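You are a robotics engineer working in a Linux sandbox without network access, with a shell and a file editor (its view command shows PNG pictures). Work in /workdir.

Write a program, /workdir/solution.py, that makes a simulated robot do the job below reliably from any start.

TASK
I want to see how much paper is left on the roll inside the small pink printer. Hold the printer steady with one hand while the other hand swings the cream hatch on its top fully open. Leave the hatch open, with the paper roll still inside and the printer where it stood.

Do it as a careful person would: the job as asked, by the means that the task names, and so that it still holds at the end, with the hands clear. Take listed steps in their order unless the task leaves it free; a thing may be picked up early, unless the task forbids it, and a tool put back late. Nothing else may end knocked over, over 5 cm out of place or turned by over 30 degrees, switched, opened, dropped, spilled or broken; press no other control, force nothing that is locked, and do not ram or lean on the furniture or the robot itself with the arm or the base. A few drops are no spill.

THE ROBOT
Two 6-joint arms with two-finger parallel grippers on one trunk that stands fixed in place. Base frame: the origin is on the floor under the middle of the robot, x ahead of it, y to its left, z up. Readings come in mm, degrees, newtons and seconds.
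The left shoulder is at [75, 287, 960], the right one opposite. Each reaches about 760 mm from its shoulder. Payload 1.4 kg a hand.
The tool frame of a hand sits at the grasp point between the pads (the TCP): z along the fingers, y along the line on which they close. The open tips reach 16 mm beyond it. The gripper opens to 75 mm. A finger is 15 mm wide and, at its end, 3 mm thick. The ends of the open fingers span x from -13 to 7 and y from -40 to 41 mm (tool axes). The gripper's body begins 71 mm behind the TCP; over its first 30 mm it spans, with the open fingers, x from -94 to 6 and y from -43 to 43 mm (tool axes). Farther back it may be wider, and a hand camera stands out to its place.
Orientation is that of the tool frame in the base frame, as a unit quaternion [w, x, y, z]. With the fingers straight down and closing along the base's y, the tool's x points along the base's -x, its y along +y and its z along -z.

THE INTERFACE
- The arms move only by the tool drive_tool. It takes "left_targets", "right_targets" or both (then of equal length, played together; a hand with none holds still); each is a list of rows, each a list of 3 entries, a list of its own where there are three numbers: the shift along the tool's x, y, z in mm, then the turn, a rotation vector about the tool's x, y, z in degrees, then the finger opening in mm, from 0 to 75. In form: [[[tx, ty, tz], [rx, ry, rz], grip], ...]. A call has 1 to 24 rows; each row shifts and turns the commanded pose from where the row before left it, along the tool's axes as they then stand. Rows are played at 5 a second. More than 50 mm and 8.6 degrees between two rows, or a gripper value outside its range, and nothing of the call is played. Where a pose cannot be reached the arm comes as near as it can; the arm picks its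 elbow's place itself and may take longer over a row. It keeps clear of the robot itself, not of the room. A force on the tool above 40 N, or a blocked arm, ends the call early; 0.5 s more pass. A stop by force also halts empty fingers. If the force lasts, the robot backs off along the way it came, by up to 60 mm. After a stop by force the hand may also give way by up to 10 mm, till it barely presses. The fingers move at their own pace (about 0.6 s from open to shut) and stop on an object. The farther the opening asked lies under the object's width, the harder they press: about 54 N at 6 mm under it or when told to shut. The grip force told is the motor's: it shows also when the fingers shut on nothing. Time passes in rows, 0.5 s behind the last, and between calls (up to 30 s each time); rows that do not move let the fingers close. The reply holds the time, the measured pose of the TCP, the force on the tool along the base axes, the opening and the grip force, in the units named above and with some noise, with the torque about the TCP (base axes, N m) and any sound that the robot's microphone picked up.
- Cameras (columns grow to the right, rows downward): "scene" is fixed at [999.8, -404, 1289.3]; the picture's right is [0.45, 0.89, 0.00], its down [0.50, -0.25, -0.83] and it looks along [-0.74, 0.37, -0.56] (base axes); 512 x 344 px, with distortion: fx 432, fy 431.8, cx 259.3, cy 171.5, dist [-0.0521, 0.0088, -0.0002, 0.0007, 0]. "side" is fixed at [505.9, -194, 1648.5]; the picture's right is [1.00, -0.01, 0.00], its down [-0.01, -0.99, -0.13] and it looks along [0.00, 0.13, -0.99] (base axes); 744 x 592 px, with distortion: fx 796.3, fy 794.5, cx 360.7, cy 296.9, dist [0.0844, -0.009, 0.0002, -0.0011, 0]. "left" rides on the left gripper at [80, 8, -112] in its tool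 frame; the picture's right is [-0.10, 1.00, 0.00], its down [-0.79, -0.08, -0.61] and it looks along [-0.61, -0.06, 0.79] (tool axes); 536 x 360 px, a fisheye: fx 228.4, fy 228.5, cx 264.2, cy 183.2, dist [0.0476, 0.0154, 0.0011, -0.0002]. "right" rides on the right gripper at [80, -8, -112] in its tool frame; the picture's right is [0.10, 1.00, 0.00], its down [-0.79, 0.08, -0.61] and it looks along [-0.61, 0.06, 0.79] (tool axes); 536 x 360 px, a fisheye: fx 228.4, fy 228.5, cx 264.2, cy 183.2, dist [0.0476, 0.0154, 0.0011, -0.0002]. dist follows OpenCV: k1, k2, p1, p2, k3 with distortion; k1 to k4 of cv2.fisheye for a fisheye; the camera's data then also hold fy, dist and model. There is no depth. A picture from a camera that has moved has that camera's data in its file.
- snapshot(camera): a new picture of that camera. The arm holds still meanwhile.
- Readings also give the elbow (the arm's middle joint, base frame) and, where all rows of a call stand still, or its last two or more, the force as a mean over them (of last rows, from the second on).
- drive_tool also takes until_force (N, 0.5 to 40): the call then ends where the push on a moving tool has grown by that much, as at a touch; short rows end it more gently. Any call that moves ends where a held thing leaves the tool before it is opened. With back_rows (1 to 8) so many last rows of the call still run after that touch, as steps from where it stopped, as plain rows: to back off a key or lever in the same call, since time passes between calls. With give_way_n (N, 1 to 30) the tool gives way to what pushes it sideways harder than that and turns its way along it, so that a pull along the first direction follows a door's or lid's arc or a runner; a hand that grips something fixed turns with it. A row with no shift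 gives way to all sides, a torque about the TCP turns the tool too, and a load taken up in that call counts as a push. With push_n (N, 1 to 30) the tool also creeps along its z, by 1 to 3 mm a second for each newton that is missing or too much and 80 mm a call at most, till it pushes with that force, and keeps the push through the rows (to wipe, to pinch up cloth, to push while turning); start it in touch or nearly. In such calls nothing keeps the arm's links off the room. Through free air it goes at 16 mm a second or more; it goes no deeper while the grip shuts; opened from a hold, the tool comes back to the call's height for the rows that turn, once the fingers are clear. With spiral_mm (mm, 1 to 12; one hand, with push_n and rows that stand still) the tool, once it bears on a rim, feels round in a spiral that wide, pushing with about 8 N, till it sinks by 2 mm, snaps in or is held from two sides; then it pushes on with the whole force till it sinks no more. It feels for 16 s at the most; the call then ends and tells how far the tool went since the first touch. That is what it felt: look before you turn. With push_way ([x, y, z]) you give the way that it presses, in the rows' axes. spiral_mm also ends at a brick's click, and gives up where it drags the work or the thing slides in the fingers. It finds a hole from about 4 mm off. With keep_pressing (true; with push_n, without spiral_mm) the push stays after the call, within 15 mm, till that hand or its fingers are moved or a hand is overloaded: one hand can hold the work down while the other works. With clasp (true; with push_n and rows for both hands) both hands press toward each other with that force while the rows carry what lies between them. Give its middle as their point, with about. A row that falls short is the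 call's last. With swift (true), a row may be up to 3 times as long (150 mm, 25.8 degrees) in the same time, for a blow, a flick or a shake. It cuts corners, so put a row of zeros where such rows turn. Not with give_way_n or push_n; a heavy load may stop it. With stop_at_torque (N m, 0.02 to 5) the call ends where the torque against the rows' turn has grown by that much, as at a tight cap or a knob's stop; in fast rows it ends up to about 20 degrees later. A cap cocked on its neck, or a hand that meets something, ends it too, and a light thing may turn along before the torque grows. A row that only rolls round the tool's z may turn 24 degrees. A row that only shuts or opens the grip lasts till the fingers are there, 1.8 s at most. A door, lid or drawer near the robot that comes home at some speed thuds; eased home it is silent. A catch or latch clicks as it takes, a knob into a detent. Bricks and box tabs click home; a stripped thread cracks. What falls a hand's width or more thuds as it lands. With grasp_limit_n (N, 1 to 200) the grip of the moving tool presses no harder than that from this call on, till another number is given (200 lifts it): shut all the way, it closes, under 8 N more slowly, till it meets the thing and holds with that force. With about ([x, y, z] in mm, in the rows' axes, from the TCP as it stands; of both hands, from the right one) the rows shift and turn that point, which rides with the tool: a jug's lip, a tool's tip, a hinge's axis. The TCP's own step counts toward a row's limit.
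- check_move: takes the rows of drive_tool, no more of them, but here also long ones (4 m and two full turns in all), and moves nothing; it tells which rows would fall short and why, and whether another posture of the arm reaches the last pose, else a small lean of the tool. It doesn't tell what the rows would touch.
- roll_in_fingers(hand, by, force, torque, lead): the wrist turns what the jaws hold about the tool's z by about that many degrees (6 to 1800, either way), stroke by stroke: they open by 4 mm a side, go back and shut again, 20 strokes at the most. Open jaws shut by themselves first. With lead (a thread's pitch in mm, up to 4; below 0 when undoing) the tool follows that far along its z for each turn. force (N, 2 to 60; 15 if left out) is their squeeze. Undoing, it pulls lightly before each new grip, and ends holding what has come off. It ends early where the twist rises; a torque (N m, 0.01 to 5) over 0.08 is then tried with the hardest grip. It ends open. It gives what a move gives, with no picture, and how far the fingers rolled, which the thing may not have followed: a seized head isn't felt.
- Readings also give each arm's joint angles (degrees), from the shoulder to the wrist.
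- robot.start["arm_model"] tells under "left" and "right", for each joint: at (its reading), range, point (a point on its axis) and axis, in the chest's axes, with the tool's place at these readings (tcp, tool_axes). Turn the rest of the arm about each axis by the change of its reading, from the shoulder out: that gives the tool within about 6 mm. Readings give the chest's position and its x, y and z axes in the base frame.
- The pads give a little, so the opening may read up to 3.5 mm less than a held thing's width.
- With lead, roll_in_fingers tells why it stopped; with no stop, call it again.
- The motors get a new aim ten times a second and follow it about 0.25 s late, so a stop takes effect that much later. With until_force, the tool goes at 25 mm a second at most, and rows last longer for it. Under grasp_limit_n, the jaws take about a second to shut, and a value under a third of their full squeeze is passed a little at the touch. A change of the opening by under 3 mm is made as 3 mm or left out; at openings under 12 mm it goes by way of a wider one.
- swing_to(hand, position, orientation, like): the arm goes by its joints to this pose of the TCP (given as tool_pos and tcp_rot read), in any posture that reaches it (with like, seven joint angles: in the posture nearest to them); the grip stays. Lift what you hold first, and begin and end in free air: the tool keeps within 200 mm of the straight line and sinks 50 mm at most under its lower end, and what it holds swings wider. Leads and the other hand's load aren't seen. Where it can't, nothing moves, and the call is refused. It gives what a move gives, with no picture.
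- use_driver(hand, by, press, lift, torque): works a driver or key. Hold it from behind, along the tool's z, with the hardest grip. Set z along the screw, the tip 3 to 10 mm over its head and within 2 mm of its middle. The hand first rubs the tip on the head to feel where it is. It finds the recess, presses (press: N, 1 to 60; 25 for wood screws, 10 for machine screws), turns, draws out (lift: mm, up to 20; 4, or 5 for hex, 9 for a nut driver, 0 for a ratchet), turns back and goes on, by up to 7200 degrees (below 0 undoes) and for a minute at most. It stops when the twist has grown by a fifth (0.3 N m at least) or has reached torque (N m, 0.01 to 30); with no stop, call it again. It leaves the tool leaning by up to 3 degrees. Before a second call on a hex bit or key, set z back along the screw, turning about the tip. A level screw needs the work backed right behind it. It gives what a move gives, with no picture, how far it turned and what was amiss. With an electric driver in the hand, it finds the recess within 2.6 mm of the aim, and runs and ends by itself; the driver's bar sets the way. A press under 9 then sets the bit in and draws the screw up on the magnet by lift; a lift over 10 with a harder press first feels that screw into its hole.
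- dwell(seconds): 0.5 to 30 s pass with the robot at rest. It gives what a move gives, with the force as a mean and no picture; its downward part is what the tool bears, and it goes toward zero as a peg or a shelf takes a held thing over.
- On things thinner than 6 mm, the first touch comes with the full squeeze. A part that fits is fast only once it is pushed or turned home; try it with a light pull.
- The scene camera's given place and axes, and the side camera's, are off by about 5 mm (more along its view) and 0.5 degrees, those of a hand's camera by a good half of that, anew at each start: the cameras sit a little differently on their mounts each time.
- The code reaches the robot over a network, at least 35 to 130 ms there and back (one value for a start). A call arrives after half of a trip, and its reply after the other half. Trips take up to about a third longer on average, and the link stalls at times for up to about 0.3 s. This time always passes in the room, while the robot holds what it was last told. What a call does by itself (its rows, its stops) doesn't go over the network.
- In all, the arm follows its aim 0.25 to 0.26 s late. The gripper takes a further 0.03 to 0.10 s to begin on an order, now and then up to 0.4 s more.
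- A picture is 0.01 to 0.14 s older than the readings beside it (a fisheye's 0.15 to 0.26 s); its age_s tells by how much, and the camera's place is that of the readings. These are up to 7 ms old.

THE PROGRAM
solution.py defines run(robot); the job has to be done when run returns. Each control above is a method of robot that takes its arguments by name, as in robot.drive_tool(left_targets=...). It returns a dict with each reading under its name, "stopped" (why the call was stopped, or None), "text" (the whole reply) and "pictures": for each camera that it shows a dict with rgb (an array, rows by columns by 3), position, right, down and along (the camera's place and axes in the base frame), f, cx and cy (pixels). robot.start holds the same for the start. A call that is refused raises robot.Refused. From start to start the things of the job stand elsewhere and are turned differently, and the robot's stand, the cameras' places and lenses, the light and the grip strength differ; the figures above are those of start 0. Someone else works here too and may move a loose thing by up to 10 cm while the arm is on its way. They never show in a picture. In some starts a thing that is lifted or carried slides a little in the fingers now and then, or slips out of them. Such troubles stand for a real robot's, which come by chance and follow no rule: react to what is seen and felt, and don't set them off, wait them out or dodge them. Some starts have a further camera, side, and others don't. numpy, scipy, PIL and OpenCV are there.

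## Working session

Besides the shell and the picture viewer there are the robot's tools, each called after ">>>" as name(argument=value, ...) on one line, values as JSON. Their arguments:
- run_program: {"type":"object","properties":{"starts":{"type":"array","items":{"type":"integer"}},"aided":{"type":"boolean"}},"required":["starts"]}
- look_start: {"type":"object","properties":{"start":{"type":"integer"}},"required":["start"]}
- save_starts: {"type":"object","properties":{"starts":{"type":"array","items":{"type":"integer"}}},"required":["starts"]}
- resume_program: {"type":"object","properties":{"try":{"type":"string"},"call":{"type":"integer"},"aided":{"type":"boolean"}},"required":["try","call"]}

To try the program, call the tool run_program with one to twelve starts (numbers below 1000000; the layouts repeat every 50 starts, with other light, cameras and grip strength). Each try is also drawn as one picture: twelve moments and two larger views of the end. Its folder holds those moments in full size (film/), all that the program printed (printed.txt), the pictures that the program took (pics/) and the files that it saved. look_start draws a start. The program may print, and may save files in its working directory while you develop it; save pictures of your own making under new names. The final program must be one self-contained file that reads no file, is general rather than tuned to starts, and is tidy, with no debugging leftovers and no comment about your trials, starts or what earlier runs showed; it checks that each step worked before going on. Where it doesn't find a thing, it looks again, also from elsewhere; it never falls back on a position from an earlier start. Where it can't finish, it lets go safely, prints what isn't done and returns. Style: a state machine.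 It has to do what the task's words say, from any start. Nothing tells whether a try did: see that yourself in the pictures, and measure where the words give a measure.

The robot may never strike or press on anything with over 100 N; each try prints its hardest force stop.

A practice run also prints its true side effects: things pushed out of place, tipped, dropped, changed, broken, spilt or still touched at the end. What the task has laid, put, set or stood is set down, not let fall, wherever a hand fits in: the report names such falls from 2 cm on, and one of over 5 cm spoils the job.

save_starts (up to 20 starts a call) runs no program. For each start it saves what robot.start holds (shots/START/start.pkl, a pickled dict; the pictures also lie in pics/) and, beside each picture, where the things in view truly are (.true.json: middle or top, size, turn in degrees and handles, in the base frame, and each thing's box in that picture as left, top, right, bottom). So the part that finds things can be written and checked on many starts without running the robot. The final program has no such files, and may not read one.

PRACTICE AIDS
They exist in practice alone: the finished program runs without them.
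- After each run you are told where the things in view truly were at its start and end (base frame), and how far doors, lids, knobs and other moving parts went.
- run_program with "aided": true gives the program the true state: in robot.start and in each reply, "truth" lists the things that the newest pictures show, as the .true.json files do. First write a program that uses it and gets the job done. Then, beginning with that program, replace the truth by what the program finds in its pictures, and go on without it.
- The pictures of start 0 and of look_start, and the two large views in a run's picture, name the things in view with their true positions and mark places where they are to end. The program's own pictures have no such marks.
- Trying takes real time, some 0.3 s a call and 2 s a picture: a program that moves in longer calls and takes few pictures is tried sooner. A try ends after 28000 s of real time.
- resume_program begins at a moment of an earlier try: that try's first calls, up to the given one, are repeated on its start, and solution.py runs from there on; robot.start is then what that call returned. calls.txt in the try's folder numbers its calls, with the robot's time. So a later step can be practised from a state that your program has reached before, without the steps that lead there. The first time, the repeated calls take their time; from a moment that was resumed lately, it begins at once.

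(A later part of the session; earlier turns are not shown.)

View /workdir/runs/023_start217/film.png

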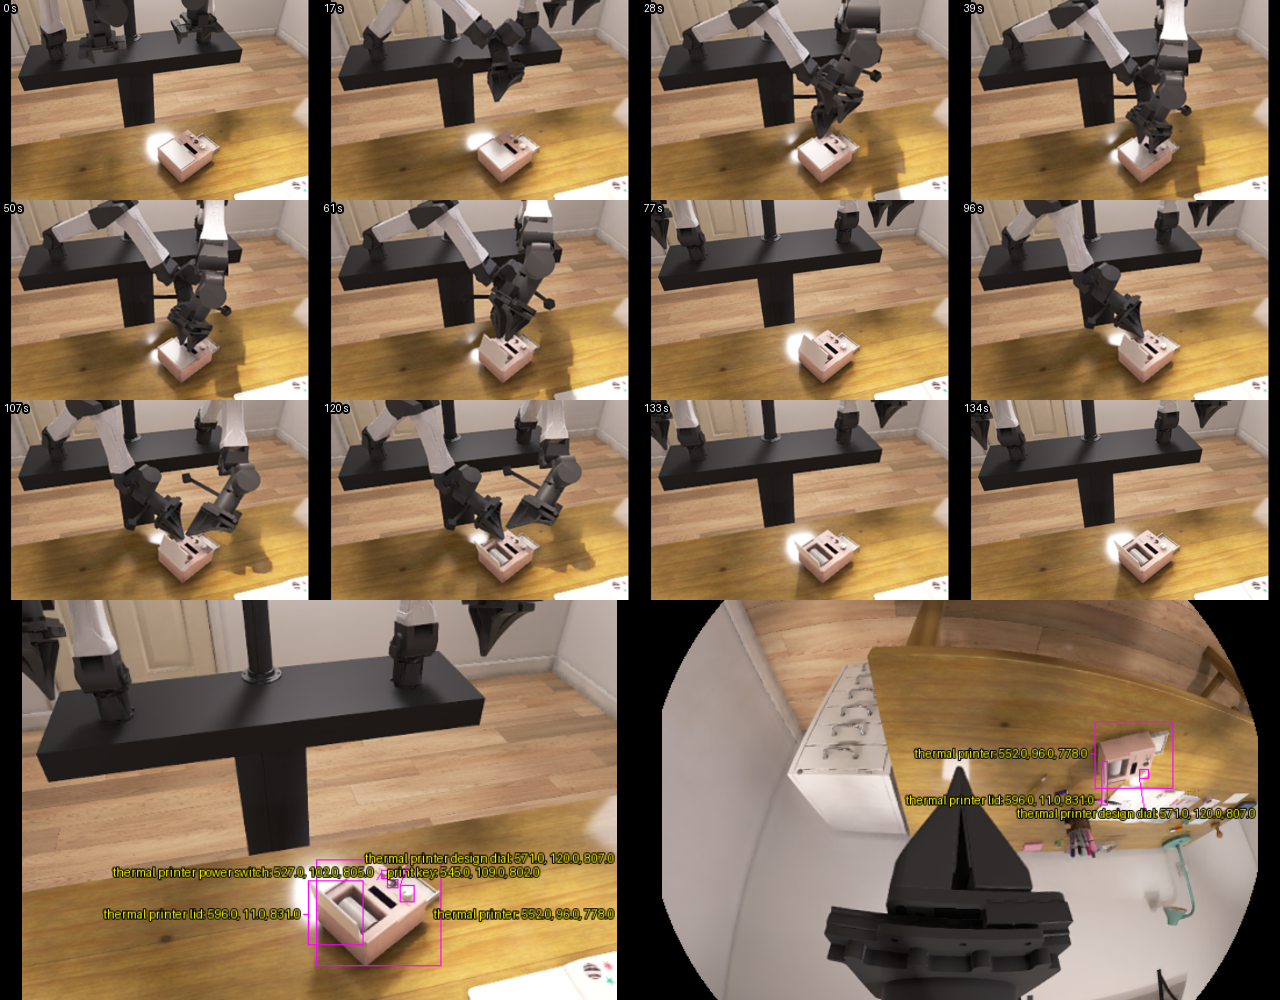

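```bash
cd /workdir; cmp solution.py good_021.py && echo same
```

```text
same
```

>>> run_program(starts=[218,219,220,221,222,223,224,225,226,227,228,229])

```text
start 218: the program ran to its end; ended at 76 s after 75 calls; force stops 0; side effects: none; picture: runs/024_start218/film.png
truly, at the start (base frame, mm): thermal printer middle [612.0, 81.0, 778.0], turned -112.0 degrees; thermal printer lid middle [665.0, 60.0, 805.0], turned to -0.0 degrees (shut 0.0, open 105.0); thermal printer power switch middle [589.0, 70.0, 805.0], slid to 0.0 (shut 0.0, open 10.0); thermal printer design dial middle [610.0, 112.0, 807.0], turned to -0.0 degrees (shut -45.0, open 45.0); print key middle [598.0, 87.0, 802.0], slid to -0.0 (shut 0.0, open 2.0)
truly, at the end (base frame, mm): thermal printer middle [607.0, 86.0, 778.0], turned -109.0 degrees; thermal printer lid middle [697.0, 55.0, 831.0], turned to 105.0 degrees (shut 0.0, open 105.0); thermal printer design dial middle [604.0, 117.0, 807.0], turned to -0.0 degrees (shut -45.0, open 45.0); print key middle [593.0, 91.0, 802.0], slid to -0.0 (shut 0.0, open 2.0); thermal printer power switch middle [585.0, 74.0, 805.0], slid to 0.0 (shut 0.0, open 10.0)
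truly, parts that move: thermal printer lid turns from 0 (shut) to 105 (open) degrees: -0 at the start, -0 to 105 on the way, 105 at the end; thermal printer power switch slides from 0 (shut) to 10 (open) mm: 0 at the start, 0 to 0 on the way, 0 at the end; thermal printer design dial turns from -45 (shut) to 45 (open) degrees: -0 at the start, -0 to -0 on the way, -0 at the end; print key slides from 0 (shut) to 2 (open) mm: -0 at the start, -0 to -0 on the way, -0 at the end; october page turns from 0 (shut) to 178 (open) degrees: -0 at the start, -0 to -0 on the way, -0 at the end; blank page turns from 0 (shut) to 178 (open) degrees: -0 at the start, -0 to -0 on the way, -0 at the end
Done: the hatch is fully open, the roll is inside and the printer is where it stood.

start 219: the program ran to its end; ended at 73 s after 67 calls; force stops 0; side effects: none; picture: runs/024_start219/film.png
truly, at the start (base frame, mm): thermal printer middle [461.0, -117.0, 778.0], turned -69.0 degrees; thermal printer lid middle [514.0, -97.0, 805.0], turned to -0.0 degrees (shut 0.0, open 105.0); thermal printer power switch middle [452.0, -141.0, 805.0], slid to 0.0 (shut 0.0, open 10.0); print key middle [447.0, -122.0, 802.0], slid to -0.0 (shut 0.0, open 2.0); thermal printer design dial middle [439.0, -96.0, 807.0], turned to -0.0 degrees (shut -45.0, open 45.0); pencil middle [710.0, -100.0, 754.0], turned -12.0 degrees
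truly, at the end (base frame, mm): thermal printer middle [461.0, -117.0, 778.0], turned -69.0 degrees; thermal printer lid middle [550.0, -83.0, 831.0], turned to 105.0 degrees (shut 0.0, open 105.0); thermal printer power switch middle [452.0, -141.0, 805.0], slid to 0.0 (shut 0.0, open 10.0); print key middle [447.0, -122.0, 802.0], slid to -0.0 (shut 0.0, open 2.0); thermal printer design dial middle [439.0, -96.0, 807.0], turned to -0.0 degrees (shut -45.0, open 45.0); paper roll middle [511.0, -98.0, 779.0], turned -69.0 degrees
truly, parts that move: thermal printer lid turns from 0 (shut) to 105 (open) degrees: -0 at the start, -0 to 105 on the way, 105 at the end; thermal printer power switch slides from 0 (shut) to 10 (open) mm: 0 at the start, 0 to 0 on the way, 0 at the end; print key slides from 0 (shut) to 2 (open) mm: -0 at the start, -0 to -0 on the way, -0 at the end; thermal printer design dial turns from -45 (shut) to 45 (open) degrees: -0 at the start, -0 to -0 on the way, -0 at the end
Done: the hatch is fully open, the roll is inside and the printer is where it stood.

start 220: the program ran to its end; ended at 80 s after 68 calls; force stops 0; side effects: none; picture: runs/024_start220/film.png
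truly, at the start (base frame, mm): thermal printer middle [546.0, 36.0, 778.0], turned 70.0 degrees; thermal printer lid middle [493.0, 56.0, 805.0], turned to -0.0 degrees (shut 0.0, open 105.0); thermal printer design dial middle [549.0, 6.0, 807.0], turned to -0.0 degrees (shut -45.0, open 45.0); thermal printer power switch middle [569.0, 48.0, 805.0], slid to 0.0 (shut 0.0, open 10.0); print key middle [560.0, 31.0, 802.0], slid to -0.0 (shut 0.0, open 2.0)
truly, at the end (base frame, mm): thermal printer middle [546.0, 36.0, 778.0], turned 70.0 degrees; thermal printer lid middle [457.0, 69.0, 831.0], turned to 105.0 degrees (shut 0.0, open 105.0); paper roll middle [496.0, 55.0, 779.0], turned 70.0 degrees; thermal printer power switch middle [569.0, 49.0, 805.0], slid to 0.0 (shut 0.0, open 10.0); print key middle [560.0, 31.0, 802.0], slid to -0.0 (shut 0.0, open 2.0)
truly, parts that move: thermal printer lid turns from 0 (shut) to 105 (open) degrees: -0 at the start, -0 to 105 on the way, 105 at the end; thermal printer design dial turns from -45 (shut) to 45 (open) degrees: -0 at the start, -0 to -0 on the way, -0 at the end; thermal printer power switch slides from 0 (shut) to 10 (open) mm: 0 at the start, 0 to 0 on the way, 0 at the end; print key slides from 0 (shut) to 2 (open) mm: -0 at the start, -0 to -0 on the way, -0 at the end; october page turns from 0 (shut) to 178 (open) degrees: -0 at the start, -0 to -0 on the way, -0 at the end; blank page turns from 0 (shut) to 178 (open) degrees: -0 at the start, -0 to -0 on the way, -0 at the end
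Done: the hatch is fully open, the roll is inside and the printer is where it stood.

start 221: the program ran to its end; ended at 160 s after 145 calls; force stops 0; side effects: none; picture: runs/024_start221/film.png
truly, at the start (base frame, mm): thermal printer middle [536.0, -39.0, 778.0], turned -124.0 degrees; thermal printer lid middle [583.0, -71.0, 805.0], turned to -0.0 degrees (shut 0.0, open 105.0); thermal printer power switch middle [511.0, -46.0, 805.0], slid to 0.0 (shut 0.0, open 10.0); print key middle [523.0, -31.0, 802.0], slid to -0.0 (shut 0.0, open 2.0); thermal printer design dial middle [541.0, -9.0, 807.0], turned to -0.0 degrees (shut -45.0, open 45.0)
truly, at the end (base frame, mm): thermal printer middle [536.0, -39.0, 778.0], turned -124.0 degrees; thermal printer lid middle [615.0, -92.0, 831.0], turned to 105.0 degrees (shut 0.0, open 105.0); thermal printer power switch middle [511.0, -46.0, 805.0], slid to 0.0 (shut 0.0, open 10.0); print key middle [523.0, -31.0, 802.0], slid to -0.0 (shut 0.0, open 2.0)
truly, parts that move: thermal printer lid turns from 0 (shut) to 105 (open) degrees: -0 at the start, -0 to 105 on the way, 105 at the end; thermal printer power switch slides from 0 (shut) to 10 (open) mm: 0 at the start, 0 to 0 on the way, 0 at the end; print key slides from 0 (shut) to 2 (open) mm: -0 at the start, -0 to -0 on the way, -0 at the end; thermal printer design dial turns from -45 (shut) to 45 (open) degrees: -0 at the start, -0 to -0 on the way, 0 at the end
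Step unlatch failed: a move of the left arm ended early: stopped in row 2 (left hand): the held thing left the tool; the commanded pose is now the measured one.
Step swing failed: a move of the right arm ended early: stopped in row 2 (right hand): the held thing left the tool; the commanded pose is now the measured one.
Done: the hatch is fully open, the roll is inside and the printer is where it stood.

start 222: the program ran to its end; ended at 89 s after 81 calls; force stops 0; side effects: none; picture: runs/024_start222/film.png
truly, at the start (base frame, mm): thermal printer middle [490.0, 9.0, 778.0], turned 29.0 degrees; thermal printer lid middle [462.0, 59.0, 805.0], turned to -0.0 degrees (shut 0.0, open 105.0); thermal printer design dial middle [472.0, -16.0, 807.0], turned to -0.0 degrees (shut -45.0, open 45.0); print key middle [497.0, -4.0, 802.0], slid to -0.0 (shut 0.0, open 2.0); thermal printer power switch middle [515.0, 4.0, 805.0], slid to 0.0 (shut 0.0, open 10.0)
truly, at the end (base frame, mm): thermal printer middle [489.0, 9.0, 778.0], turned 29.0 degrees; thermal printer lid middle [443.0, 92.0, 831.0], turned to 105.0 degrees (shut 0.0, open 105.0); paper roll middle [463.0, 56.0, 779.0], turned 29.0 degrees; thermal printer design dial middle [471.0, -16.0, 807.0], turned to -0.0 degrees (shut -45.0, open 45.0); print key middle [497.0, -4.0, 802.0], slid to -0.0 (shut 0.0, open 2.0); thermal printer power switch middle [514.0, 3.0, 805.0], slid to 0.0 (shut 0.0, open 10.0)
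truly, parts that move: thermal printer lid turns from 0 (shut) to 105 (open) degrees: -0 at the start, -0 to 105 on the way, 105 at the end; thermal printer design dial turns from -45 (shut) to 45 (open) degrees: -0 at the start, -0 to 0.2 on the way, -0 at the end; print key slides from 0 (shut) to 2 (open) mm: -0 at the start, -0 to -0 on the way, -0 at the end; thermal printer power switch slides from 0 (shut) to 10 (open) mm: 0 at the start, 0 to 0 on the way, 0 at the end; october page turns from 0 (shut) to 178 (open) degrees: -0 at the start, -0 to -0 on the way, -0 at the end; blank page turns from 0 (shut) to 178 (open) degrees: -0 at the start, -0 to -0 on the way, -0 at the end
Done: the hatch is fully open, the roll is inside and the printer is where it stood.

start 223: the program ran to its end; ended at 89 s after 70 calls; force stops 0; side effects: none; picture: runs/024_start223/film.png
truly, at the start (base frame, mm): thermal printer middle [472.0, 60.0, 778.0], turned 164.0 degrees; thermal printer lid middle [456.0, 5.0, 805.0], turned to -0.0 degrees (shut 0.0, open 105.0); thermal printer power switch middle [458.0, 81.0, 805.0], slid to 0.0 (shut 0.0, open 10.0); print key middle [476.0, 74.0, 802.0], slid to -0.0 (shut 0.0, open 2.0); thermal printer design dial middle [502.0, 64.0, 807.0], turned to -0.0 degrees (shut -45.0, open 45.0)
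truly, at the end (base frame, mm): thermal printer middle [472.0, 60.0, 778.0], turned 164.0 degrees; thermal printer lid middle [445.0, -32.0, 831.0], turned to 105.0 degrees (shut 0.0, open 105.0); thermal printer power switch middle [458.0, 81.0, 805.0], slid to 0.0 (shut 0.0, open 10.0); print key middle [476.0, 74.0, 802.0], slid to -0.0 (shut 0.0, open 2.0); thermal printer design dial middle [502.0, 64.0, 807.0], turned to 0.0 degrees (shut -45.0, open 45.0); paper roll middle [457.0, 8.0, 779.0], turned 164.0 degrees
truly, parts that move: thermal printer lid turns from 0 (shut) to 105 (open) degrees: -0 at the start, -0 to 105 on the way, 105 at the end; thermal printer power switch slides from 0 (shut) to 10 (open) mm: 0 at the start, 0 to 0 on the way, 0 at the end; print key slides from 0 (shut) to 2 (open) mm: -0 at the start, -0 to -0 on the way, -0 at the end; thermal printer design dial turns from -45 (shut) to 45 (open) degrees: -0 at the start, -0 to -0 on the way, 0 at the end; october page turns from 0 (shut) to 178 (open) degrees: -0 at the start, -0 to -0 on the way, -0 at the end; blank page turns from 0 (shut) to 178 (open) degrees: -0 at the start, -0 to -0 on the way, -0 at the end; tracker page turns from 0 (shut) to 124 (open) degrees: -0.3 at the start, -0.3 to -0.3 on the way, -0.3 at the end; tracker page fold turns from 0 (shut) to 60 (open) degrees: 0 at the start, 0 to 0 on the way, 0 at the end
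Done: the hatch is fully open, the roll is inside and the printer is where it stood.

start 224: the program ran to its end; ended at 79 s after 72 calls; force stops 0; side effects: none; picture: runs/024_start224/film.png
truly, at the start (base frame, mm): thermal printer middle [484.0, 30.0, 778.0], turned -81.0 degrees; thermal printer lid middle [541.0, 39.0, 805.0], turned to -0.0 degrees (shut 0.0, open 105.0); thermal printer design dial middle [467.0, 56.0, 807.0], turned to -0.0 degrees (shut -45.0, open 45.0); thermal printer power switch middle [471.0, 9.0, 805.0], slid to 0.0 (shut 0.0, open 10.0); print key middle [470.0, 28.0, 802.0], slid to -0.0 (shut 0.0, open 2.0)
truly, at the end (base frame, mm): thermal printer middle [484.0, 30.0, 778.0], turned -81.0 degrees; thermal printer lid middle [578.0, 45.0, 831.0], turned to 105.0 degrees (shut 0.0, open 105.0); thermal printer design dial middle [467.0, 56.0, 807.0], turned to -0.0 degrees (shut -45.0, open 45.0); print key middle [469.0, 28.0, 802.0], slid to -0.0 (shut 0.0, open 2.0); thermal printer power switch middle [471.0, 9.0, 805.0], slid to 0.0 (shut 0.0, open 10.0); paper roll middle [537.0, 39.0, 779.0], turned -81.0 degrees
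truly, parts that move: thermal printer lid turns from 0 (shut) to 105 (open) degrees: -0 at the start, -0 to 105 on the way, 105 at the end; thermal printer design dial turns from -45 (shut) to 45 (open) degrees: -0 at the start, -0 to -0 on the way, -0 at the end; thermal printer power switch slides from 0 (shut) to 10 (open) mm: 0 at the start, 0 to 0 on the way, 0 at the end; print key slides from 0 (shut) to 2 (open) mm: -0 at the start, -0 to -0 on the way, -0 at the end; october page turns from 0 (shut) to 178 (open) degrees: -0 at the start, -0 to -0 on the way, -0 at the end; blank page turns from 0 (shut) to 178 (open) degrees: -0 at the start, -0 to -0 on the way, -0 at the end
Done: the hatch is fully open, the roll is inside and the printer is where it stood.

start 225: the program ran to its end; ended at 137 s after 129 calls; force stops 0; side effects: none; picture: runs/024_start225/film.png
truly, at the start (base frame, mm): thermal printer middle [513.0, 4.0, 778.0], turned -151.0 degrees; thermal printer lid middle [540.0, -46.0, 805.0], turned to -0.0 degrees (shut 0.0, open 105.0); thermal printer power switch middle [488.0, 10.0, 805.0], slid to 0.0 (shut 0.0, open 10.0); print key middle [505.0, 18.0, 802.0], slid to -0.0 (shut 0.0, open 2.0); thermal printer design dial middle [531.0, 29.0, 807.0], turned to -0.0 degrees (shut -45.0, open 45.0)
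truly, at the end (base frame, mm): thermal printer middle [513.0, 5.0, 778.0], turned -151.0 degrees; thermal printer lid middle [559.0, -78.0, 831.0], turned to 105.0 degrees (shut 0.0, open 105.0); thermal printer power switch middle [488.0, 11.0, 805.0], slid to 0.0 (shut 0.0, open 10.0); print key middle [506.0, 18.0, 802.0], slid to -0.0 (shut 0.0, open 2.0); thermal printer design dial middle [531.0, 30.0, 807.0], turned to 0.0 degrees (shut -45.0, open 45.0); paper roll middle [539.0, -42.0, 779.0], turned -151.0 degrees
truly, parts that move: thermal printer lid turns from 0 (shut) to 105 (open) degrees: -0 at the start, -0 to 105 on the way, 105 at the end; thermal printer power switch slides from 0 (shut) to 10 (open) mm: 0 at the start, 0 to 0 on the way, 0 at the end; print key slides from 0 (shut) to 2 (open) mm: -0 at the start, -0 to -0 on the way, -0 at the end; thermal printer design dial turns from -45 (shut) to 45 (open) degrees: -0 at the start, -0 to -0 on the way, 0 at the end; october page turns from 0 (shut) to 178 (open) degrees: -0 at the start, -0 to -0 on the way, -0 at the end; blank page turns from 0 (shut) to 178 (open) degrees: -0 at the start, -0 to -0 on the way, -0 at the end
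Step unlatch failed: a move of the left arm ended early: stopped in row 2 (left hand): the held thing left the tool; the commanded pose is now the measured one.
Done: the hatch is fully open, the roll is inside and the printer is where it stood.

start 226: the program ran to its end; ended at 81 s after 69 calls; force stops 0; side effects: none; picture: runs/024_start226/film.png
truly, at the start (base frame, mm): thermal printer middle [540.0, -76.0, 778.0], turned -101.0 degrees; thermal printer lid middle [596.0, -87.0, 805.0], turned to -0.0 degrees (shut 0.0, open 105.0); thermal printer power switch middle [520.0, -91.0, 805.0], slid to 0.0 (shut 0.0, open 10.0); print key middle [526.0, -73.0, 802.0], slid to -0.0 (shut 0.0, open 2.0); thermal printer design dial middle [533.0, -46.0, 807.0], turned to -0.0 degrees (shut -45.0, open 45.0)
truly, at the end (base frame, mm): thermal printer middle [541.0, -76.0, 778.0], turned -101.0 degrees; thermal printer lid middle [634.0, -94.0, 831.0], turned to 105.0 degrees (shut 0.0, open 105.0); thermal printer power switch middle [520.0, -91.0, 805.0], slid to 0.0 (shut 0.0, open 10.0); print key middle [526.0, -73.0, 802.0], slid to -0.0 (shut 0.0, open 2.0); thermal printer design dial middle [533.0, -46.0, 807.0], turned to 0.0 degrees (shut -45.0, open 45.0); paper roll middle [593.0, -86.0, 779.0], turned -101.0 degrees
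truly, parts that move: thermal printer lid turns from 0 (shut) to 105 (open) degrees: -0 at the start, -0 to 105 on the way, 105 at the end; thermal printer power switch slides from 0 (shut) to 10 (open) mm: 0 at the start, 0 to 0 on the way, 0 at the end; print key slides from 0 (shut) to 2 (open) mm: -0 at the start, -0 to -0 on the way, -0 at the end; thermal printer design dial turns from -45 (shut) to 45 (open) degrees: -0 at the start, -0 to -0 on the way, 0 at the end
Done: the hatch is fully open, the roll is inside and the printer is where it stood.

start 227: the program ran to its end; ended at 82 s after 74 calls; force stops 0; side effects: none; picture: runs/024_start227/film.png
truly, at the start (base frame, mm): thermal printer middle [462.0, -181.0, 778.0], turned -17.0 degrees; thermal printer lid middle [479.0, -126.0, 805.0], turned to -0.0 degrees (shut 0.0, open 105.0); thermal printer design dial middle [431.0, -185.0, 807.0], turned to -0.0 degrees (shut -45.0, open 45.0); print key middle [457.0, -195.0, 802.0], slid to -0.0 (shut 0.0, open 2.0); thermal printer power switch middle [475.0, -203.0, 805.0], slid to 0.0 (shut 0.0, open 10.0)
truly, at the end (base frame, mm): thermal printer middle [462.0, -181.0, 778.0], turned -17.0 degrees; thermal printer lid middle [490.0, -90.0, 831.0], turned to 105.0 degrees (shut 0.0, open 105.0); thermal printer design dial middle [431.0, -185.0, 807.0], turned to 0.0 degrees (shut -45.0, open 45.0); print key middle [457.0, -195.0, 802.0], slid to -0.0 (shut 0.0, open 2.0); thermal printer power switch middle [475.0, -203.0, 805.0], slid to 0.0 (shut 0.0, open 10.0); paper roll middle [478.0, -130.0, 779.0], turned -17.0 degrees
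truly, parts that move: thermal printer lid turns from 0 (shut) to 105 (open) degrees: -0 at the start, -0 to 105 on the way, 105 at the end; thermal printer design dial turns from -45 (shut) to 45 (open) degrees: -0 at the start, -0 to -0 on the way, 0 at the end; print key slides from 0 (shut) to 2 (open) mm: -0 at the start, -0 to -0 on the way, -0 at the end; thermal printer power switch slides from 0 (shut) to 10 (open) mm: 0 at the start, 0 to 0 on the way, 0 at the end
Done: the hatch is fully open, the roll is inside and the printer is where it stood.

start 228: the program ran to its end; ended at 77 s after 67 calls; force stops 0; side effects: none; picture: runs/024_start228/film.png
truly, at the start (base frame, mm): thermal printer middle [500.0, 14.0, 778.0], turned 63.0 degrees; thermal printer lid middle [449.0, 40.0, 805.0], turned to -0.0 degrees (shut 0.0, open 105.0); thermal printer design dial middle [499.0, -17.0, 807.0], turned to -0.0 degrees (shut -45.0, open 45.0); print key middle [513.0, 8.0, 802.0], slid to -0.0 (shut 0.0, open 2.0); thermal printer power switch middle [524.0, 24.0, 805.0], slid to 0.0 (shut 0.0, open 10.0); pencil middle [710.0, -100.0, 754.0], turned -12.0 degrees
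truly, at the end (base frame, mm): thermal printer middle [500.0, 14.0, 778.0], turned 63.0 degrees; thermal printer lid middle [415.0, 57.0, 831.0], turned to 105.0 degrees (shut 0.0, open 105.0); paper roll middle [452.0, 39.0, 779.0], turned 63.0 degrees; thermal printer design dial middle [499.0, -17.0, 807.0], turned to 0.0 degrees (shut -45.0, open 45.0); thermal printer power switch middle [524.0, 24.0, 805.0], slid to 0.0 (shut 0.0, open 10.0); print key middle [513.0, 8.0, 802.0], slid to -0.0 (shut 0.0, open 2.0)
truly, parts that move: thermal printer lid turns from 0 (shut) to 105 (open) degrees: -0 at the start, -0 to 105 on the way, 105 at the end; thermal printer design dial turns from -45 (shut) to 45 (open) degrees: -0 at the start, -0 to -0 on the way, 0 at the end; print key slides from 0 (shut) to 2 (open) mm: -0 at the start, -0 to -0 on the way, -0 at the end; thermal printer power switch slides from 0 (shut) to 10 (open) mm: 0 at the start, 0 to 0 on the way, 0 at the end; october page turns from 0 (shut) to 178 (open) degrees: -0 at the start, -0 to -0 on the way, -0 at the end; blank page turns from 0 (shut) to 178 (open) degrees: -0 at the start, -0 to -0 on the way, -0 at the end
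Done: the hatch is fully open, the roll is inside and the printer is where it stood.

start 229: the program ran to its end; ended at 94 s after 71 calls; force stops 0; side effects: none; picture: runs/024_start229/film.png
truly, at the start (base frame, mm): thermal printer middle [471.0, -26.0, 778.0], turned 77.0 degrees; thermal printer lid middle [416.0, -12.0, 805.0], turned to -0.0 degrees (shut 0.0, open 105.0); thermal printer design dial middle [477.0, -56.0, 807.0], turned to -0.0 degrees (shut -45.0, open 45.0); print key middle [486.0, -29.0, 802.0], slid to -0.0 (shut 0.0, open 2.0); thermal printer power switch middle [492.0, -11.0, 805.0], slid to 0.0 (shut 0.0, open 10.0)
truly, at the end (base frame, mm): thermal printer middle [471.0, -26.0, 778.0], turned 77.0 degrees; thermal printer lid middle [379.0, -3.0, 831.0], turned to 105.0 degrees (shut 0.0, open 105.0); thermal printer design dial middle [477.0, -56.0, 807.0], turned to 0.0 degrees (shut -45.0, open 45.0); print key middle [486.0, -29.0, 802.0], slid to -0.0 (shut 0.0, open 2.0); paper roll middle [419.0, -13.0, 779.0], turned 77.0 degrees; thermal printer power switch middle [492.0, -11.0, 805.0], slid to 0.0 (shut 0.0, open 10.0)
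truly, parts that move: thermal printer lid turns from 0 (shut) to 105 (open) degrees: -0 at the start, -0 to 105 on the way, 105 at the end; thermal printer design dial turns from -45 (shut) to 45 (open) degrees: -0 at the start, -0 to -0 on the way, 0 at the end; print key slides from 0 (shut) to 2 (open) mm: -0 at the start, -0 to -0 on the way, -0 at the end; thermal printer power switch slides from 0 (shut) to 10 (open) mm: 0 at the start, 0 to 0 on the way, 0 at the end; october page turns from 0 (shut) to 178 (open) degrees: -0 at the start, -0 to -0 on the way, -0 at the end; blank page turns from 0 (shut) to 178 (open) degrees: -0 at the start, -0 to -0 on the way, -0 at the end; tracker page turns from 0 (shut) to 124 (open) degrees: -0.3 at the start, -0.3 to -0.3 on the way, -0.3 at the end; tracker page fold turns from 0 (shut) to 60 (open) degrees: 0 at the start, 0 to 0 on the way, 0 at the end
Done: the hatch is fully open, the roll is inside and the printer is where it stood.
```

```bash
cd /workdir; sed -n 119,480p solution.py
```

```text
# ---------------------------------------------------------------------------- the printer's looks

PINK, CREAM, BLACK, WOOD = range(4)
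COLOURS = np.array([[220, 175, 165], [225, 218, 210], [15, 15, 20], [140, 108, 50]], np.float32)


class Block:
    """A convex prism with edges rounded by a radius."""

    def __init__(self, outline, bottom, top, colour, radius=0.0, place=Frame(np.eye(3), np.zeros(3))):
        count = len(outline)
        index = np.arange(count)
        after = np.roll(index, -1)
        low, high = (place.out(np.c_[outline, np.full(count, z)]) for z in (bottom, top))
        up = place.R[:, 2]
        self.colour, self.radius, self.centre = colour, radius, (low + high).mean(0) / 2
        self.normals = np.vstack([unit(np.cross(low[after] - low, up)), up, -up])
        self.levels = dot(self.normals, np.vstack([low, high[0], low[0]])) + radius
        self.starts = np.vstack([high, low, low[after]])
        self.ends = np.vstack([high[after], low[after], high[after]])
        self.faces = np.c_[np.tile(index, 3), np.r_[[count] * count, [count + 1] * count, after]]

    def hit(self, eye, rays):
        """Where along each ray it enters the block; infinite where it misses."""
        slope = rays @ self.normals.T
        t = (self.levels - self.normals @ eye) / np.where(abs(slope) < 1e-9, 1e-9, slope)
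        enter, leave = np.where(slope < 0, t, -np.inf).max(1), np.where(slope >= 0, t, np.inf).min(1)
        return np.where((enter < leave) & (enter > 0), enter, np.inf)

    def silhouette(self, eye):
        """Points on the block's outline as seen from the eye, and the outward direction at each."""
        facing = (self.normals @ eye > self.levels)[self.faces]
        edges = self.ends - self.starts
        counts = np.round(np.linalg.norm(edges, axis=1) / 3).astype(int) * (facing[:, 0] != facing[:, 1])
        edge = np.repeat(np.arange(len(edges)), counts)
        along = np.concatenate([(np.arange(n) + 0.5) / max(n, 1) for n in counts])
        points = self.starts[edge] + along[:, None] * edges[edge]
        outward = unit(np.cross(edges[edge], points - eye))
        outward *= np.sign(dot(points - self.centre, outward))[:, None]
        return points + self.radius * outward, outward


def box(x0, x1, y0, y1, z0, z1, colour, r=0.0, *place):
    corners = [[x0 + r, y0 + r], [x1 - r, y0 + r], [x1 - r, y1 - r], [x0 + r, y1 - r]]
    return Block(corners, z0 + r, z1 - r, colour, r, *place)


def knob(x, y, radius, z0, z1, colour):
    a = np.arange(16) * np.pi / 8
    return Block([x, y] + 1.02 * radius * np.c_[np.cos(a), np.sin(a)], z0, z1, colour)


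CASE = [box(-52, 52, -32, 86.2, 1.6, 52.2, PINK, 3.1),          # body
        box(47, 52, 29.5, 86.2, 40, 57.2, PINK, 1),             # rails beside the hatch
        box(-52, -47, 29.5, 86.2, 40, 57.2, PINK, 1),
        box(-36.4, 36.4, -85.8, -29, 2, 11.7, CREAM, 0.5),      # tray
        box(-30.8, 14.8, 7.9, 20.4, 52.6, 52.7, BLACK),         # display
        knob(0, -15, 6.7, 52.2, 54.1, BLACK),                   # key
        knob(-28, -13, 9.3, 53.2, 62.9, CREAM),                 # dial
        box(15, 23, -20.5, -13.5, 52.2, 58, CREAM, 0.5)]        # switch


def hatch_blocks(angle):
    return [box(-45.5, 45.5, 30.4, 85.1, 53.7, 57, CREAM, 0.8, hatch_at(angle)),
            box(-14.1, 14.1, 24.2, 32.4, 55.6, 57, CREAM, 0.4, hatch_at(angle))]


def cast(blocks, eye, rays):
    """The colour that each ray meets first, and where along the ray."""
    t = np.array([block.hit(eye, rays) for block in blocks])
    colours = np.array([block.colour for block in blocks])
    return np.where(np.isfinite(t.min(0)), colours[t.argmin(0)], WOOD), t.min(0)


def unhidden(points, eye, balls):
    """Which points the eye sees past the balls that stand for the hands."""
    centres, rays = balls[:, :3] - eye, points - eye
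    along = unit(rays) @ centres.T
    between = (along > balls[:, 3] + 25) & (along < np.linalg.norm(rays, axis=1)[:, None] + 5)
    return ~(between & (dot(centres, centres) - along ** 2 < balls[:, 3] ** 2)).any(1)


def colour_edges(blocks, eye):
    """Visible points where two colours meet: point, outward direction, inner and outer colour."""
    found = []
    for block in blocks:
        points, outward = block.silhouette(eye)
        rays, others = points - eye, [b for b in blocks if b is not block]
        millimetre = 1 / np.linalg.norm(rays, axis=1)
        inner, t = cast(others, eye, rays - 0.8 * outward)
        own = block.hit(eye, rays - 0.8 * outward)
        keep = (t > 1 - 3 * millimetre) & ((t > own - 0.3 * millimetre) | (inner == block.colour))
        outer, t = cast(others, eye, rays + 0.6 * outward)
        keep &= (t > 1 - 3 * millimetre) & (outer != block.colour)
        keep &= outer == cast(others, eye, rays + 2.5 * outward)[0]
        keep &= (outer != WOOD) | (points[:, 2] + 350 * unit(rays)[:, 2] < 0)
        found.append((points[keep], outward[keep], np.full(keep.sum(), block.colour), outer[keep]))
    return [np.concatenate(column) for column in zip(*found)]


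# ---------------------------------------------------------------------------- seeing

class View:
    """A picture with its lens and the camera's pose."""

    def __init__(self, picture):
        axes = np.column_stack([picture["right"], picture["down"], picture["along"]])
        self.pose = Frame(Rotation.from_matrix(axes).as_matrix(), picture["position"])
        self.image = cv2.GaussianBlur(np.asarray(picture["rgb"], np.float32), (0, 0), 0.7)
        self.size = np.array(self.image.shape[1::-1])
        self.focal = np.array([picture["f"], picture.get("fy", picture["f"])])
        self.centre = np.array([picture["cx"], picture["cy"]])
        self.fisheye = picture.get("model") == "fisheye"
        self.dist = np.zeros(5) if picture.get("dist") is None else np.array(picture["dist"], float)

    def pixels(self, points):
        """Pixels of points in the camera's frame."""
        (x, y, z), d = np.moveaxis(points, -1, 0), self.dist
        if self.fisheye:
            r = np.maximum(np.hypot(x, y), 1e-9)
            angle = np.arctan2(r, z)
            k = angle * np.polyval([*d[3::-1], 1], angle ** 2) / r
            u, v = k * x, k * y
        else:
            x, y = (np.clip(c / np.maximum(z, 1e-3), -2, 2) for c in (x, y))
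            rr = x * x + y * y
            k = np.polyval([d[4], d[1], d[0], 1], rr)
            u = k * x + 2 * d[2] * x * y + d[3] * (rr + 2 * x * x)
            v = k * y + 2 * d[3] * x * y + d[2] * (rr + 2 * y * y)
        return np.stack([u, v], -1) * self.focal + self.centre

    def shows(self, pixels):
        inside = ((pixels > 3) & (pixels < self.size - 4)).all(-1)
        if self.fisheye:
            inside &= np.linalg.norm(pixels - self.centre, axis=-1) < 0.48 * self.size[0]
        return inside

    def sample(self, pixels):
        return cv2.remap(self.image, pixels.astype(np.float32), None, cv2.INTER_LINEAR,
                         borderMode=cv2.BORDER_REPLICATE)

    def across(self, points, outward, steps):
        """For outline points in the camera's frame: pixels, outward normals, colours along those."""
        pixels = self.pixels(points)
        along = unit(self.pixels(points + 0.1 * unit(np.cross(outward, points))) - pixels)
        normals = along[:, ::-1] * [-1, 1]
        line = pixels[:, None] + steps[:, None] * normals[:, None]
        return pixels, normals, sum(self.sample(line + k * along[:, None]) for k in (-1, 0, 1)) / 3


def search_steps(reach):
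    return np.arange(-reach - 2, reach + 2.1, 0.5)


def steepest_rise(profiles, reach):
    """Where each profile rises most: offset in pixels, size of the rise, index of its foot."""
    rise, offsets = profiles[:, 4:] - profiles[:, :-4], search_steps(reach)[2:-2]
    best = (rise * (1 - 0.3 * (offsets / (reach + 1)) ** 2))[:, 1:-1].argmax(1) + 1
    a, b, c = (rise[np.arange(len(best)), best + k] for k in (-1, 0, 1))
    return offsets[best] + 0.5 * np.clip(0.5 * (a - c) / np.minimum(a - 2 * b + c, -1e-6), -1, 1), b, best


def adjust(view, pose, guess, pivot, doubt, points, targets, normals, weights, reach):
    """Moves a thing's pose in the camera's frame so that its outline points fall on the edges found.

    doubt: by how many degrees and millimetres about the pivot the guess may be off.
    """
    prior = np.diag(np.repeat(doubt, 3) ** -2.0)
    for i in range(6):
        seen, middle = pose.out(points), pose.out(pivot)
        pixels = view.pixels(seen)
        miss = dot(targets - pixels, normals)
        slope = np.stack([dot(view.pixels(seen + 0.05 * e) - pixels, normals) / 0.05 for e in (X, Y, Z)], 1)
        J = np.c_[np.radians(np.cross(seen - middle, slope)), slope]
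        scale = max(0.5, 0.4 * reach * 0.75 ** i)
        w = weights / (scale + miss ** 2 / scale) ** 2
        back = np.r_[rotvec(guess.R @ pose.R.T), guess.out(pivot) - middle]
        step = np.linalg.solve(J.T @ (J * w[:, None]) + prior, J.T @ (w * miss) + prior @ back)
        pose = Frame.placing(turn(step[:3]) @ pose.R, pivot, middle + step[3:])
    return pose, dot(targets - view.pixels(pose.out(points)), normals)


def find_edges(view, pose, blocks, balls, reach):
    """Seeks the colour edges of blocks, posed in the camera's frame, within so many pixels.

    Gives for each edge point in clear sight: the point, its pixel and normal, how far along that
    the edge was found, and a weight, which is zero where none was.
    """
    eye = pose.inverse().p
    points, outward, inner, outer = colour_edges(blocks, eye)
    pixels, normals, colour = view.across(pose.out(points), outward @ pose.R.T, search_steps(reach))
    red, green, blue = np.moveaxis(colour, -1, 0) / (np.percentile(colour.mean(2), 80, axis=1)[:, None] + 10)
    light, dark = (red + green + blue) / 3, (inner == BLACK) | (outer == BLACK)
    profiles = np.select([c[:, None] for c in (inner == BLACK, outer == BLACK, outer == WOOD, inner == CREAM)],
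                         [light / 2, -light / 2, 0.55 * green - blue, red - 1.3 * green], 1.3 * green - red)
    offset, rise, foot = steepest_rise(profiles, reach)
    each = np.arange(len(foot))
    lit = dark | (np.minimum(light[each, foot], light[each, foot + 4]) > 0.3)
    seen = lit & unhidden(points, eye, balls) & view.shows(pixels)
    weights = (rise > 0.05) * np.where(inner == BLACK, 1.0, 0.5)
    return [column[seen] for column in (points, pixels, normals, offset, weights)]


def fit_printer(view, printer, blocks, balls, reaches=(8, 6, 4, 3, 2)):
    """Refines the printer's pose on its colour edges. Also gives the share of edges that match."""
    pose = guess = view.pose.inverse() @ printer
    for reach in reaches:
        points, pixels, normals, offset, weights = find_edges(view, pose, blocks, balls, reach)
        if len(points) < 35:
            return printer, 0.0
        pose, miss = adjust(view, pose, guess, TOP_MIDDLE, (1.9, 10.0) if view.fisheye else (1.0, 5.0), points,
                            pixels + offset[:, None] * normals, normals, weights, reach)
    return view.pose @ pose, ((weights > 0) & (abs(miss) < 1)).sum() / max(len(points), 70)


def hatch_votes(view, printer, balls):
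    """How well the picture fits each of the hatch's angles: edges that are there less those missing."""
    pose, votes = view.pose.inverse() @ fit_printer(view, printer, CASE, balls, (3, 2))[0], []
    for angle in ANGLES:
        *_, offset, weights = find_edges(view, pose, CASE + hatch_blocks(angle), balls, 3)
        votes.append(np.sum((weights > 0) * np.exp(-0.5 * offset ** 2) - 0.6))
    return np.array(votes)


def tints(colours):
    """Brightness, blueness and redness, in a form that light and colour cast merely shift."""
    red, green, blue = np.moveaxis(np.log(colours + 12), -1, 0)
    return np.stack([0.12 * (red + green + blue), blue - green, 1.5 * (red - green)], -1).astype(np.float32)


def match(image, pattern, mask):
    """The best normalised correlation of a masked pattern with an image of tints, and its place."""
    mask = mask.astype(np.float32)
    pattern = tints(cv2.GaussianBlur(pattern, (0, 0), 0.6))
    pattern = (pattern - pattern[mask > 0].mean(0)) * mask[..., None]
    sums = [cv2.matchTemplate(plane, mask, cv2.TM_CCORR) for plane in (dot(image, image), *cv2.split(image))]
    spread = np.maximum(sums[0] - sum(s * s for s in sums[1:]) / mask.sum(), 0) + 0.003 * mask.sum()
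    scores = cv2.matchTemplate(image, pattern / (np.linalg.norm(pattern) + 1e-6), cv2.TM_CCORR) / np.sqrt(spread)
    _, score, _, place = cv2.minMaxLoc(scores)
    return score, np.array(place)


def search_table(view, blocks):
    """Looks for the printer's top all over the table. Gives its pose and how well it matches."""
    cell, corner = 2.5, np.array([250.0, -500.0])
    x, y = np.meshgrid(np.arange(0, 640, cell), np.arange(0, 1000, cell))
    pixels = view.pixels(view.pose.into(np.dstack([x, y, 0 * x]) + [*corner, TABLE_Z + DECK_Z]))
    plan_view = tints(np.where(view.shows(pixels)[..., None], view.sample(pixels), COLOURS[WOOD]))
    x, y = np.meshgrid(*[np.arange(-30, 31) * cell] * 2)
    candidates = []
    for yaw in range(0, 360, 6):
        top = np.dstack([x, y, 0 * x]) @ turn(Z, yaw)
        colours = cast(blocks, TOP_MIDDLE + 1e5 * Z, top.reshape(-1, 3) - 1e5 * Z)[0].reshape(x.shape)
        score, place = match(plan_view, COLOURS[colours], (abs(top[..., :2]) < [51, 58]).all(-1))
        middle = np.append(corner + (place + 30) * cell, TABLE_Z + DECK_Z)
        candidates.append((score, Frame.placing(turn(Z, yaw), TOP_MIDDLE, middle)))
    candidates.sort(key=lambda c: -c[0])
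    return max((fit_printer(view, guess, blocks, np.zeros((0, 4)), (5, 4, 3, 2)) for _, guess in candidates[:3]),
               key=lambda fit: fit[1])


def search_nearby(view, printer, angle, balls):
    """Roughly finds the printer in a hand's picture, given that the hand may point some degrees off."""
    eye = printer.into(view.pose.p)
    ahead = unit(TOP_MIDDLE - 10 * Z - eye)
    right = unit(np.cross(ahead, printer.R.T @ view.pose.R[:, 1]))
    sight = np.column_stack([right, np.cross(ahead, right), ahead])
    cell, half, spare = 0.012, 55, 26
    x, y = np.meshgrid(*[np.arange(-half - spare, half + spare + 1) * cell] * 2)
    inner, candidates = (slice(spare, -spare),) * 2, []
    rays = np.dstack([x, y, 1 + 0 * x])
    model_rays = (rays[inner] @ sight.T).reshape(-1, 3)
    colours, depth = cast(CASE + hatch_blocks(angle), eye, model_rays)
    points = eye + model_rays * np.minimum(depth, 1e3)[:, None]
    shaded = (angle > 0) & (abs(points[:, 0]) < 47) & (points[:, 1:] > [30, 51]).all(1)      # open hatch and well
    mask = ((colours != WOOD) & ~shaded & unhidden(points, eye, balls)).reshape(x[inner].shape)
    if mask.sum() < 100:
        return printer
    for roll in (-5, 0, 5):
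        axes = printer.R @ sight @ turn(Z, roll)
        pixels = view.pixels(rays @ axes.T @ view.pose.R)
        image = np.where(view.shows(pixels)[..., None], view.sample(pixels), 0.8 * COLOURS[PINK])
        score, place = match(tints(image), COLOURS[colours.reshape(mask.shape)], mask)
        shift = np.degrees((place - spare) * cell)
        R = axes @ turn(np.array([-shift[1], shift[0], 0])) @ sight.T
        candidates.append((score, Frame.placing(R, eye, view.pose.p)))
    return max(candidates, key=lambda c: c[0])[1]


def refit(view, printer, angle, balls, wide=False):
    """The printer's pose in a picture that shows it near the given one, and how well it matches."""
    models = [CASE + hatch_blocks(angle), CASE] if angle > 0 else [CASE + hatch_blocks(0)]
    fits = [fit_printer(view, printer, blocks, balls) for blocks in models]
    shifts = np.vstack([0 * Z, 20 * view.pose.R.T[1:], -20 * view.pose.R.T[1:]])
    for shift in shifts if wide else shifts[:1]:
        if view.fisheye and max(quality for _, quality in fits) < 0.7:
            guess = search_nearby(view, printer.shifted(shift), angle, balls)
            fits += [fit_printer(view, guess, blocks, balls, (12, 10, 8, 6, 4, 3, 2)) for blocks in models]
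    return max(fits, key=lambda fit: fit[1])


def find_printer(view, last, angle, balls, everywhere):
    """Seeks the printer where it last was and then, if asked, everywhere; the hatch may have moved."""
    searches = [lambda a: refit(view, last, a, balls)] if last else []
    if everywhere:
        searches.append(lambda a: search_table(view, CASE + hatch_blocks(a)))
    for search, trial in product(searches, dict.fromkeys([angle, 0, 45, 70, HATCH_STOP])):
        printer, quality = search(trial)
        if quality > GOOD_FIT:
            return printer
    return None


def standing(printer, eye):
    """A pose set upright, and moved along the line of sight till it stands on the table."""
    sight, yaw = printer.out(TOP_MIDDLE) - eye, np.degrees(np.arctan2(printer.R[1, 0], printer.R[0, 0]))
    return Frame.placing(turn(Z, yaw), TOP_MIDDLE, eye + sight * (TABLE_Z + DECK_Z - eye[2]) / sight[2])


def shows_roll(view, printer, angle, balls):
    """Whether the picture shows something in the open well that is whiter than the pink around it."""
    roll, eye = np.linspace([-20, 54, 40], [20, 54, 40], 9), printer.into(view.pose.p)
    rim = np.array([[x, y, DECK_Z] for x in (-42, 42) for y in range(0, 80, 10)])
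    mouth = roll + (eye - roll) * 14 / (eye[2] - 40)
    redness = []
    for points in (roll[(abs(mouth[:, :2] - [0, 56]) < [43, 23]).all(1)], rim):
        pixels = view.pixels(view.pose.into(printer.out(points)))
        seen = view.shows(pixels) & unhidden(points, eye, balls) & (cast(hatch_blocks(angle), eye, points - eye)[1] > 1)
        if seen.sum() < 3:
            return False
        redness.append(tints(view.sample(pixels[None, seen]))[..., 2])
    return np.median(redness[0]) < np.percentile(redness[1], 75) - 0.07


def camera_mount(view, hand, opening):
    """The camera's true pose in the hand frame, from the outline of the open fingers."""
    backs = [(6, 3.4, -3), (6, 4.2, -7.5), (6, 5.9, -17.5), (6, 7.7, -27.5), (6, 10.1, -33.5),
             (6, 16.0, -47.5), (6, 21.8, -61.5)]
    faces = [(4, 0.2, -1.5), (0, 0.1, -1.5), (-5, 0.2, -1.8), (-10, 0.5, -5.5), (-20, 0.8, -15.5),
             (-35, 2.1, -30.5), (-50, 3.4, -45.5)]
    ends = [(6, 1.2, -0.8), (6, 1.6, -0.8)]
    outline = [np.array([a + u * (b - a) + opening / 2 * Y, b - a, out]) * [1, side, 1]
               for side in (-1, 1) for line, out in ((backs, Y), (faces, -Y), (ends, Z))
               for a, b in zip(np.array(line), np.array(line[1:])) for u in (1 / 6, 1 / 2, 5 / 6)]
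    points, along, away = np.moveaxis(outline, 1, 0)
    pose = guess = view.pose.inverse() @ hand
    eye = pose.inverse().p
    outward = unit(np.cross(along, points - eye))
    outward *= np.sign(dot(outward, away))[:, None]
    for reach in (12, 8, 5, 3, 2, 2):
        pixels, normals, colour = view.across(pose.out(points), outward @ pose.R.T, search_steps(reach))
        light = np.sqrt(colour[..., :2].mean(2))
        offset, rise, _ = steepest_rise(6 * np.log(light + 1) if reach > 3 else light, reach)
        pose, miss = adjust(view, pose, guess, eye, (0.3, 2.5), points, pixels + offset[:, None] * normals,
                            normals, rise > 0.5, reach)
    return (pose if np.mean((rise > 0.5) & (abs(miss) < 1)) > 0.4 else guess).inverse()


# ---------------------------------------------------------------------------- arms
```

```bash
cd /workdir; grep -n -i -E "open\(|imwrite|pickle|\.load|trial|earlier run|debug|start [0-9]|TODO|import " solution.py; tail -8 solution.py; python3 -m pyflakes solution.py 2>&1 | head
```

```text
9:from collections import namedtuple
10:from functools import partial
11:from itertools import permutations, product
13:import cv2
14:import numpy as np
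15:from scipy.spatial.distance import cdist
16:from scipy.spatial.transform import Rotation
427:    for search, trial in product(searches, dict.fromkeys([angle, 0, 45, 70, HATCH_STOP])):
428:        printer, quality = search(trial)
1098:        return self.report if self.fully_open() or self.rounds == MOST_ROUNDS else self.choose
1195:        elif not self.fully_open():
1206:    def fully_open(self):
        if shift_between(self.printer, hand.printer) > self.leeway:
            self.leeway += 15
            self.failed.pop()
            raise Trouble("the printer is not where it was seen")


def run(robot):
    Job(robot).run()
python3.13: No module named pyflakes
```

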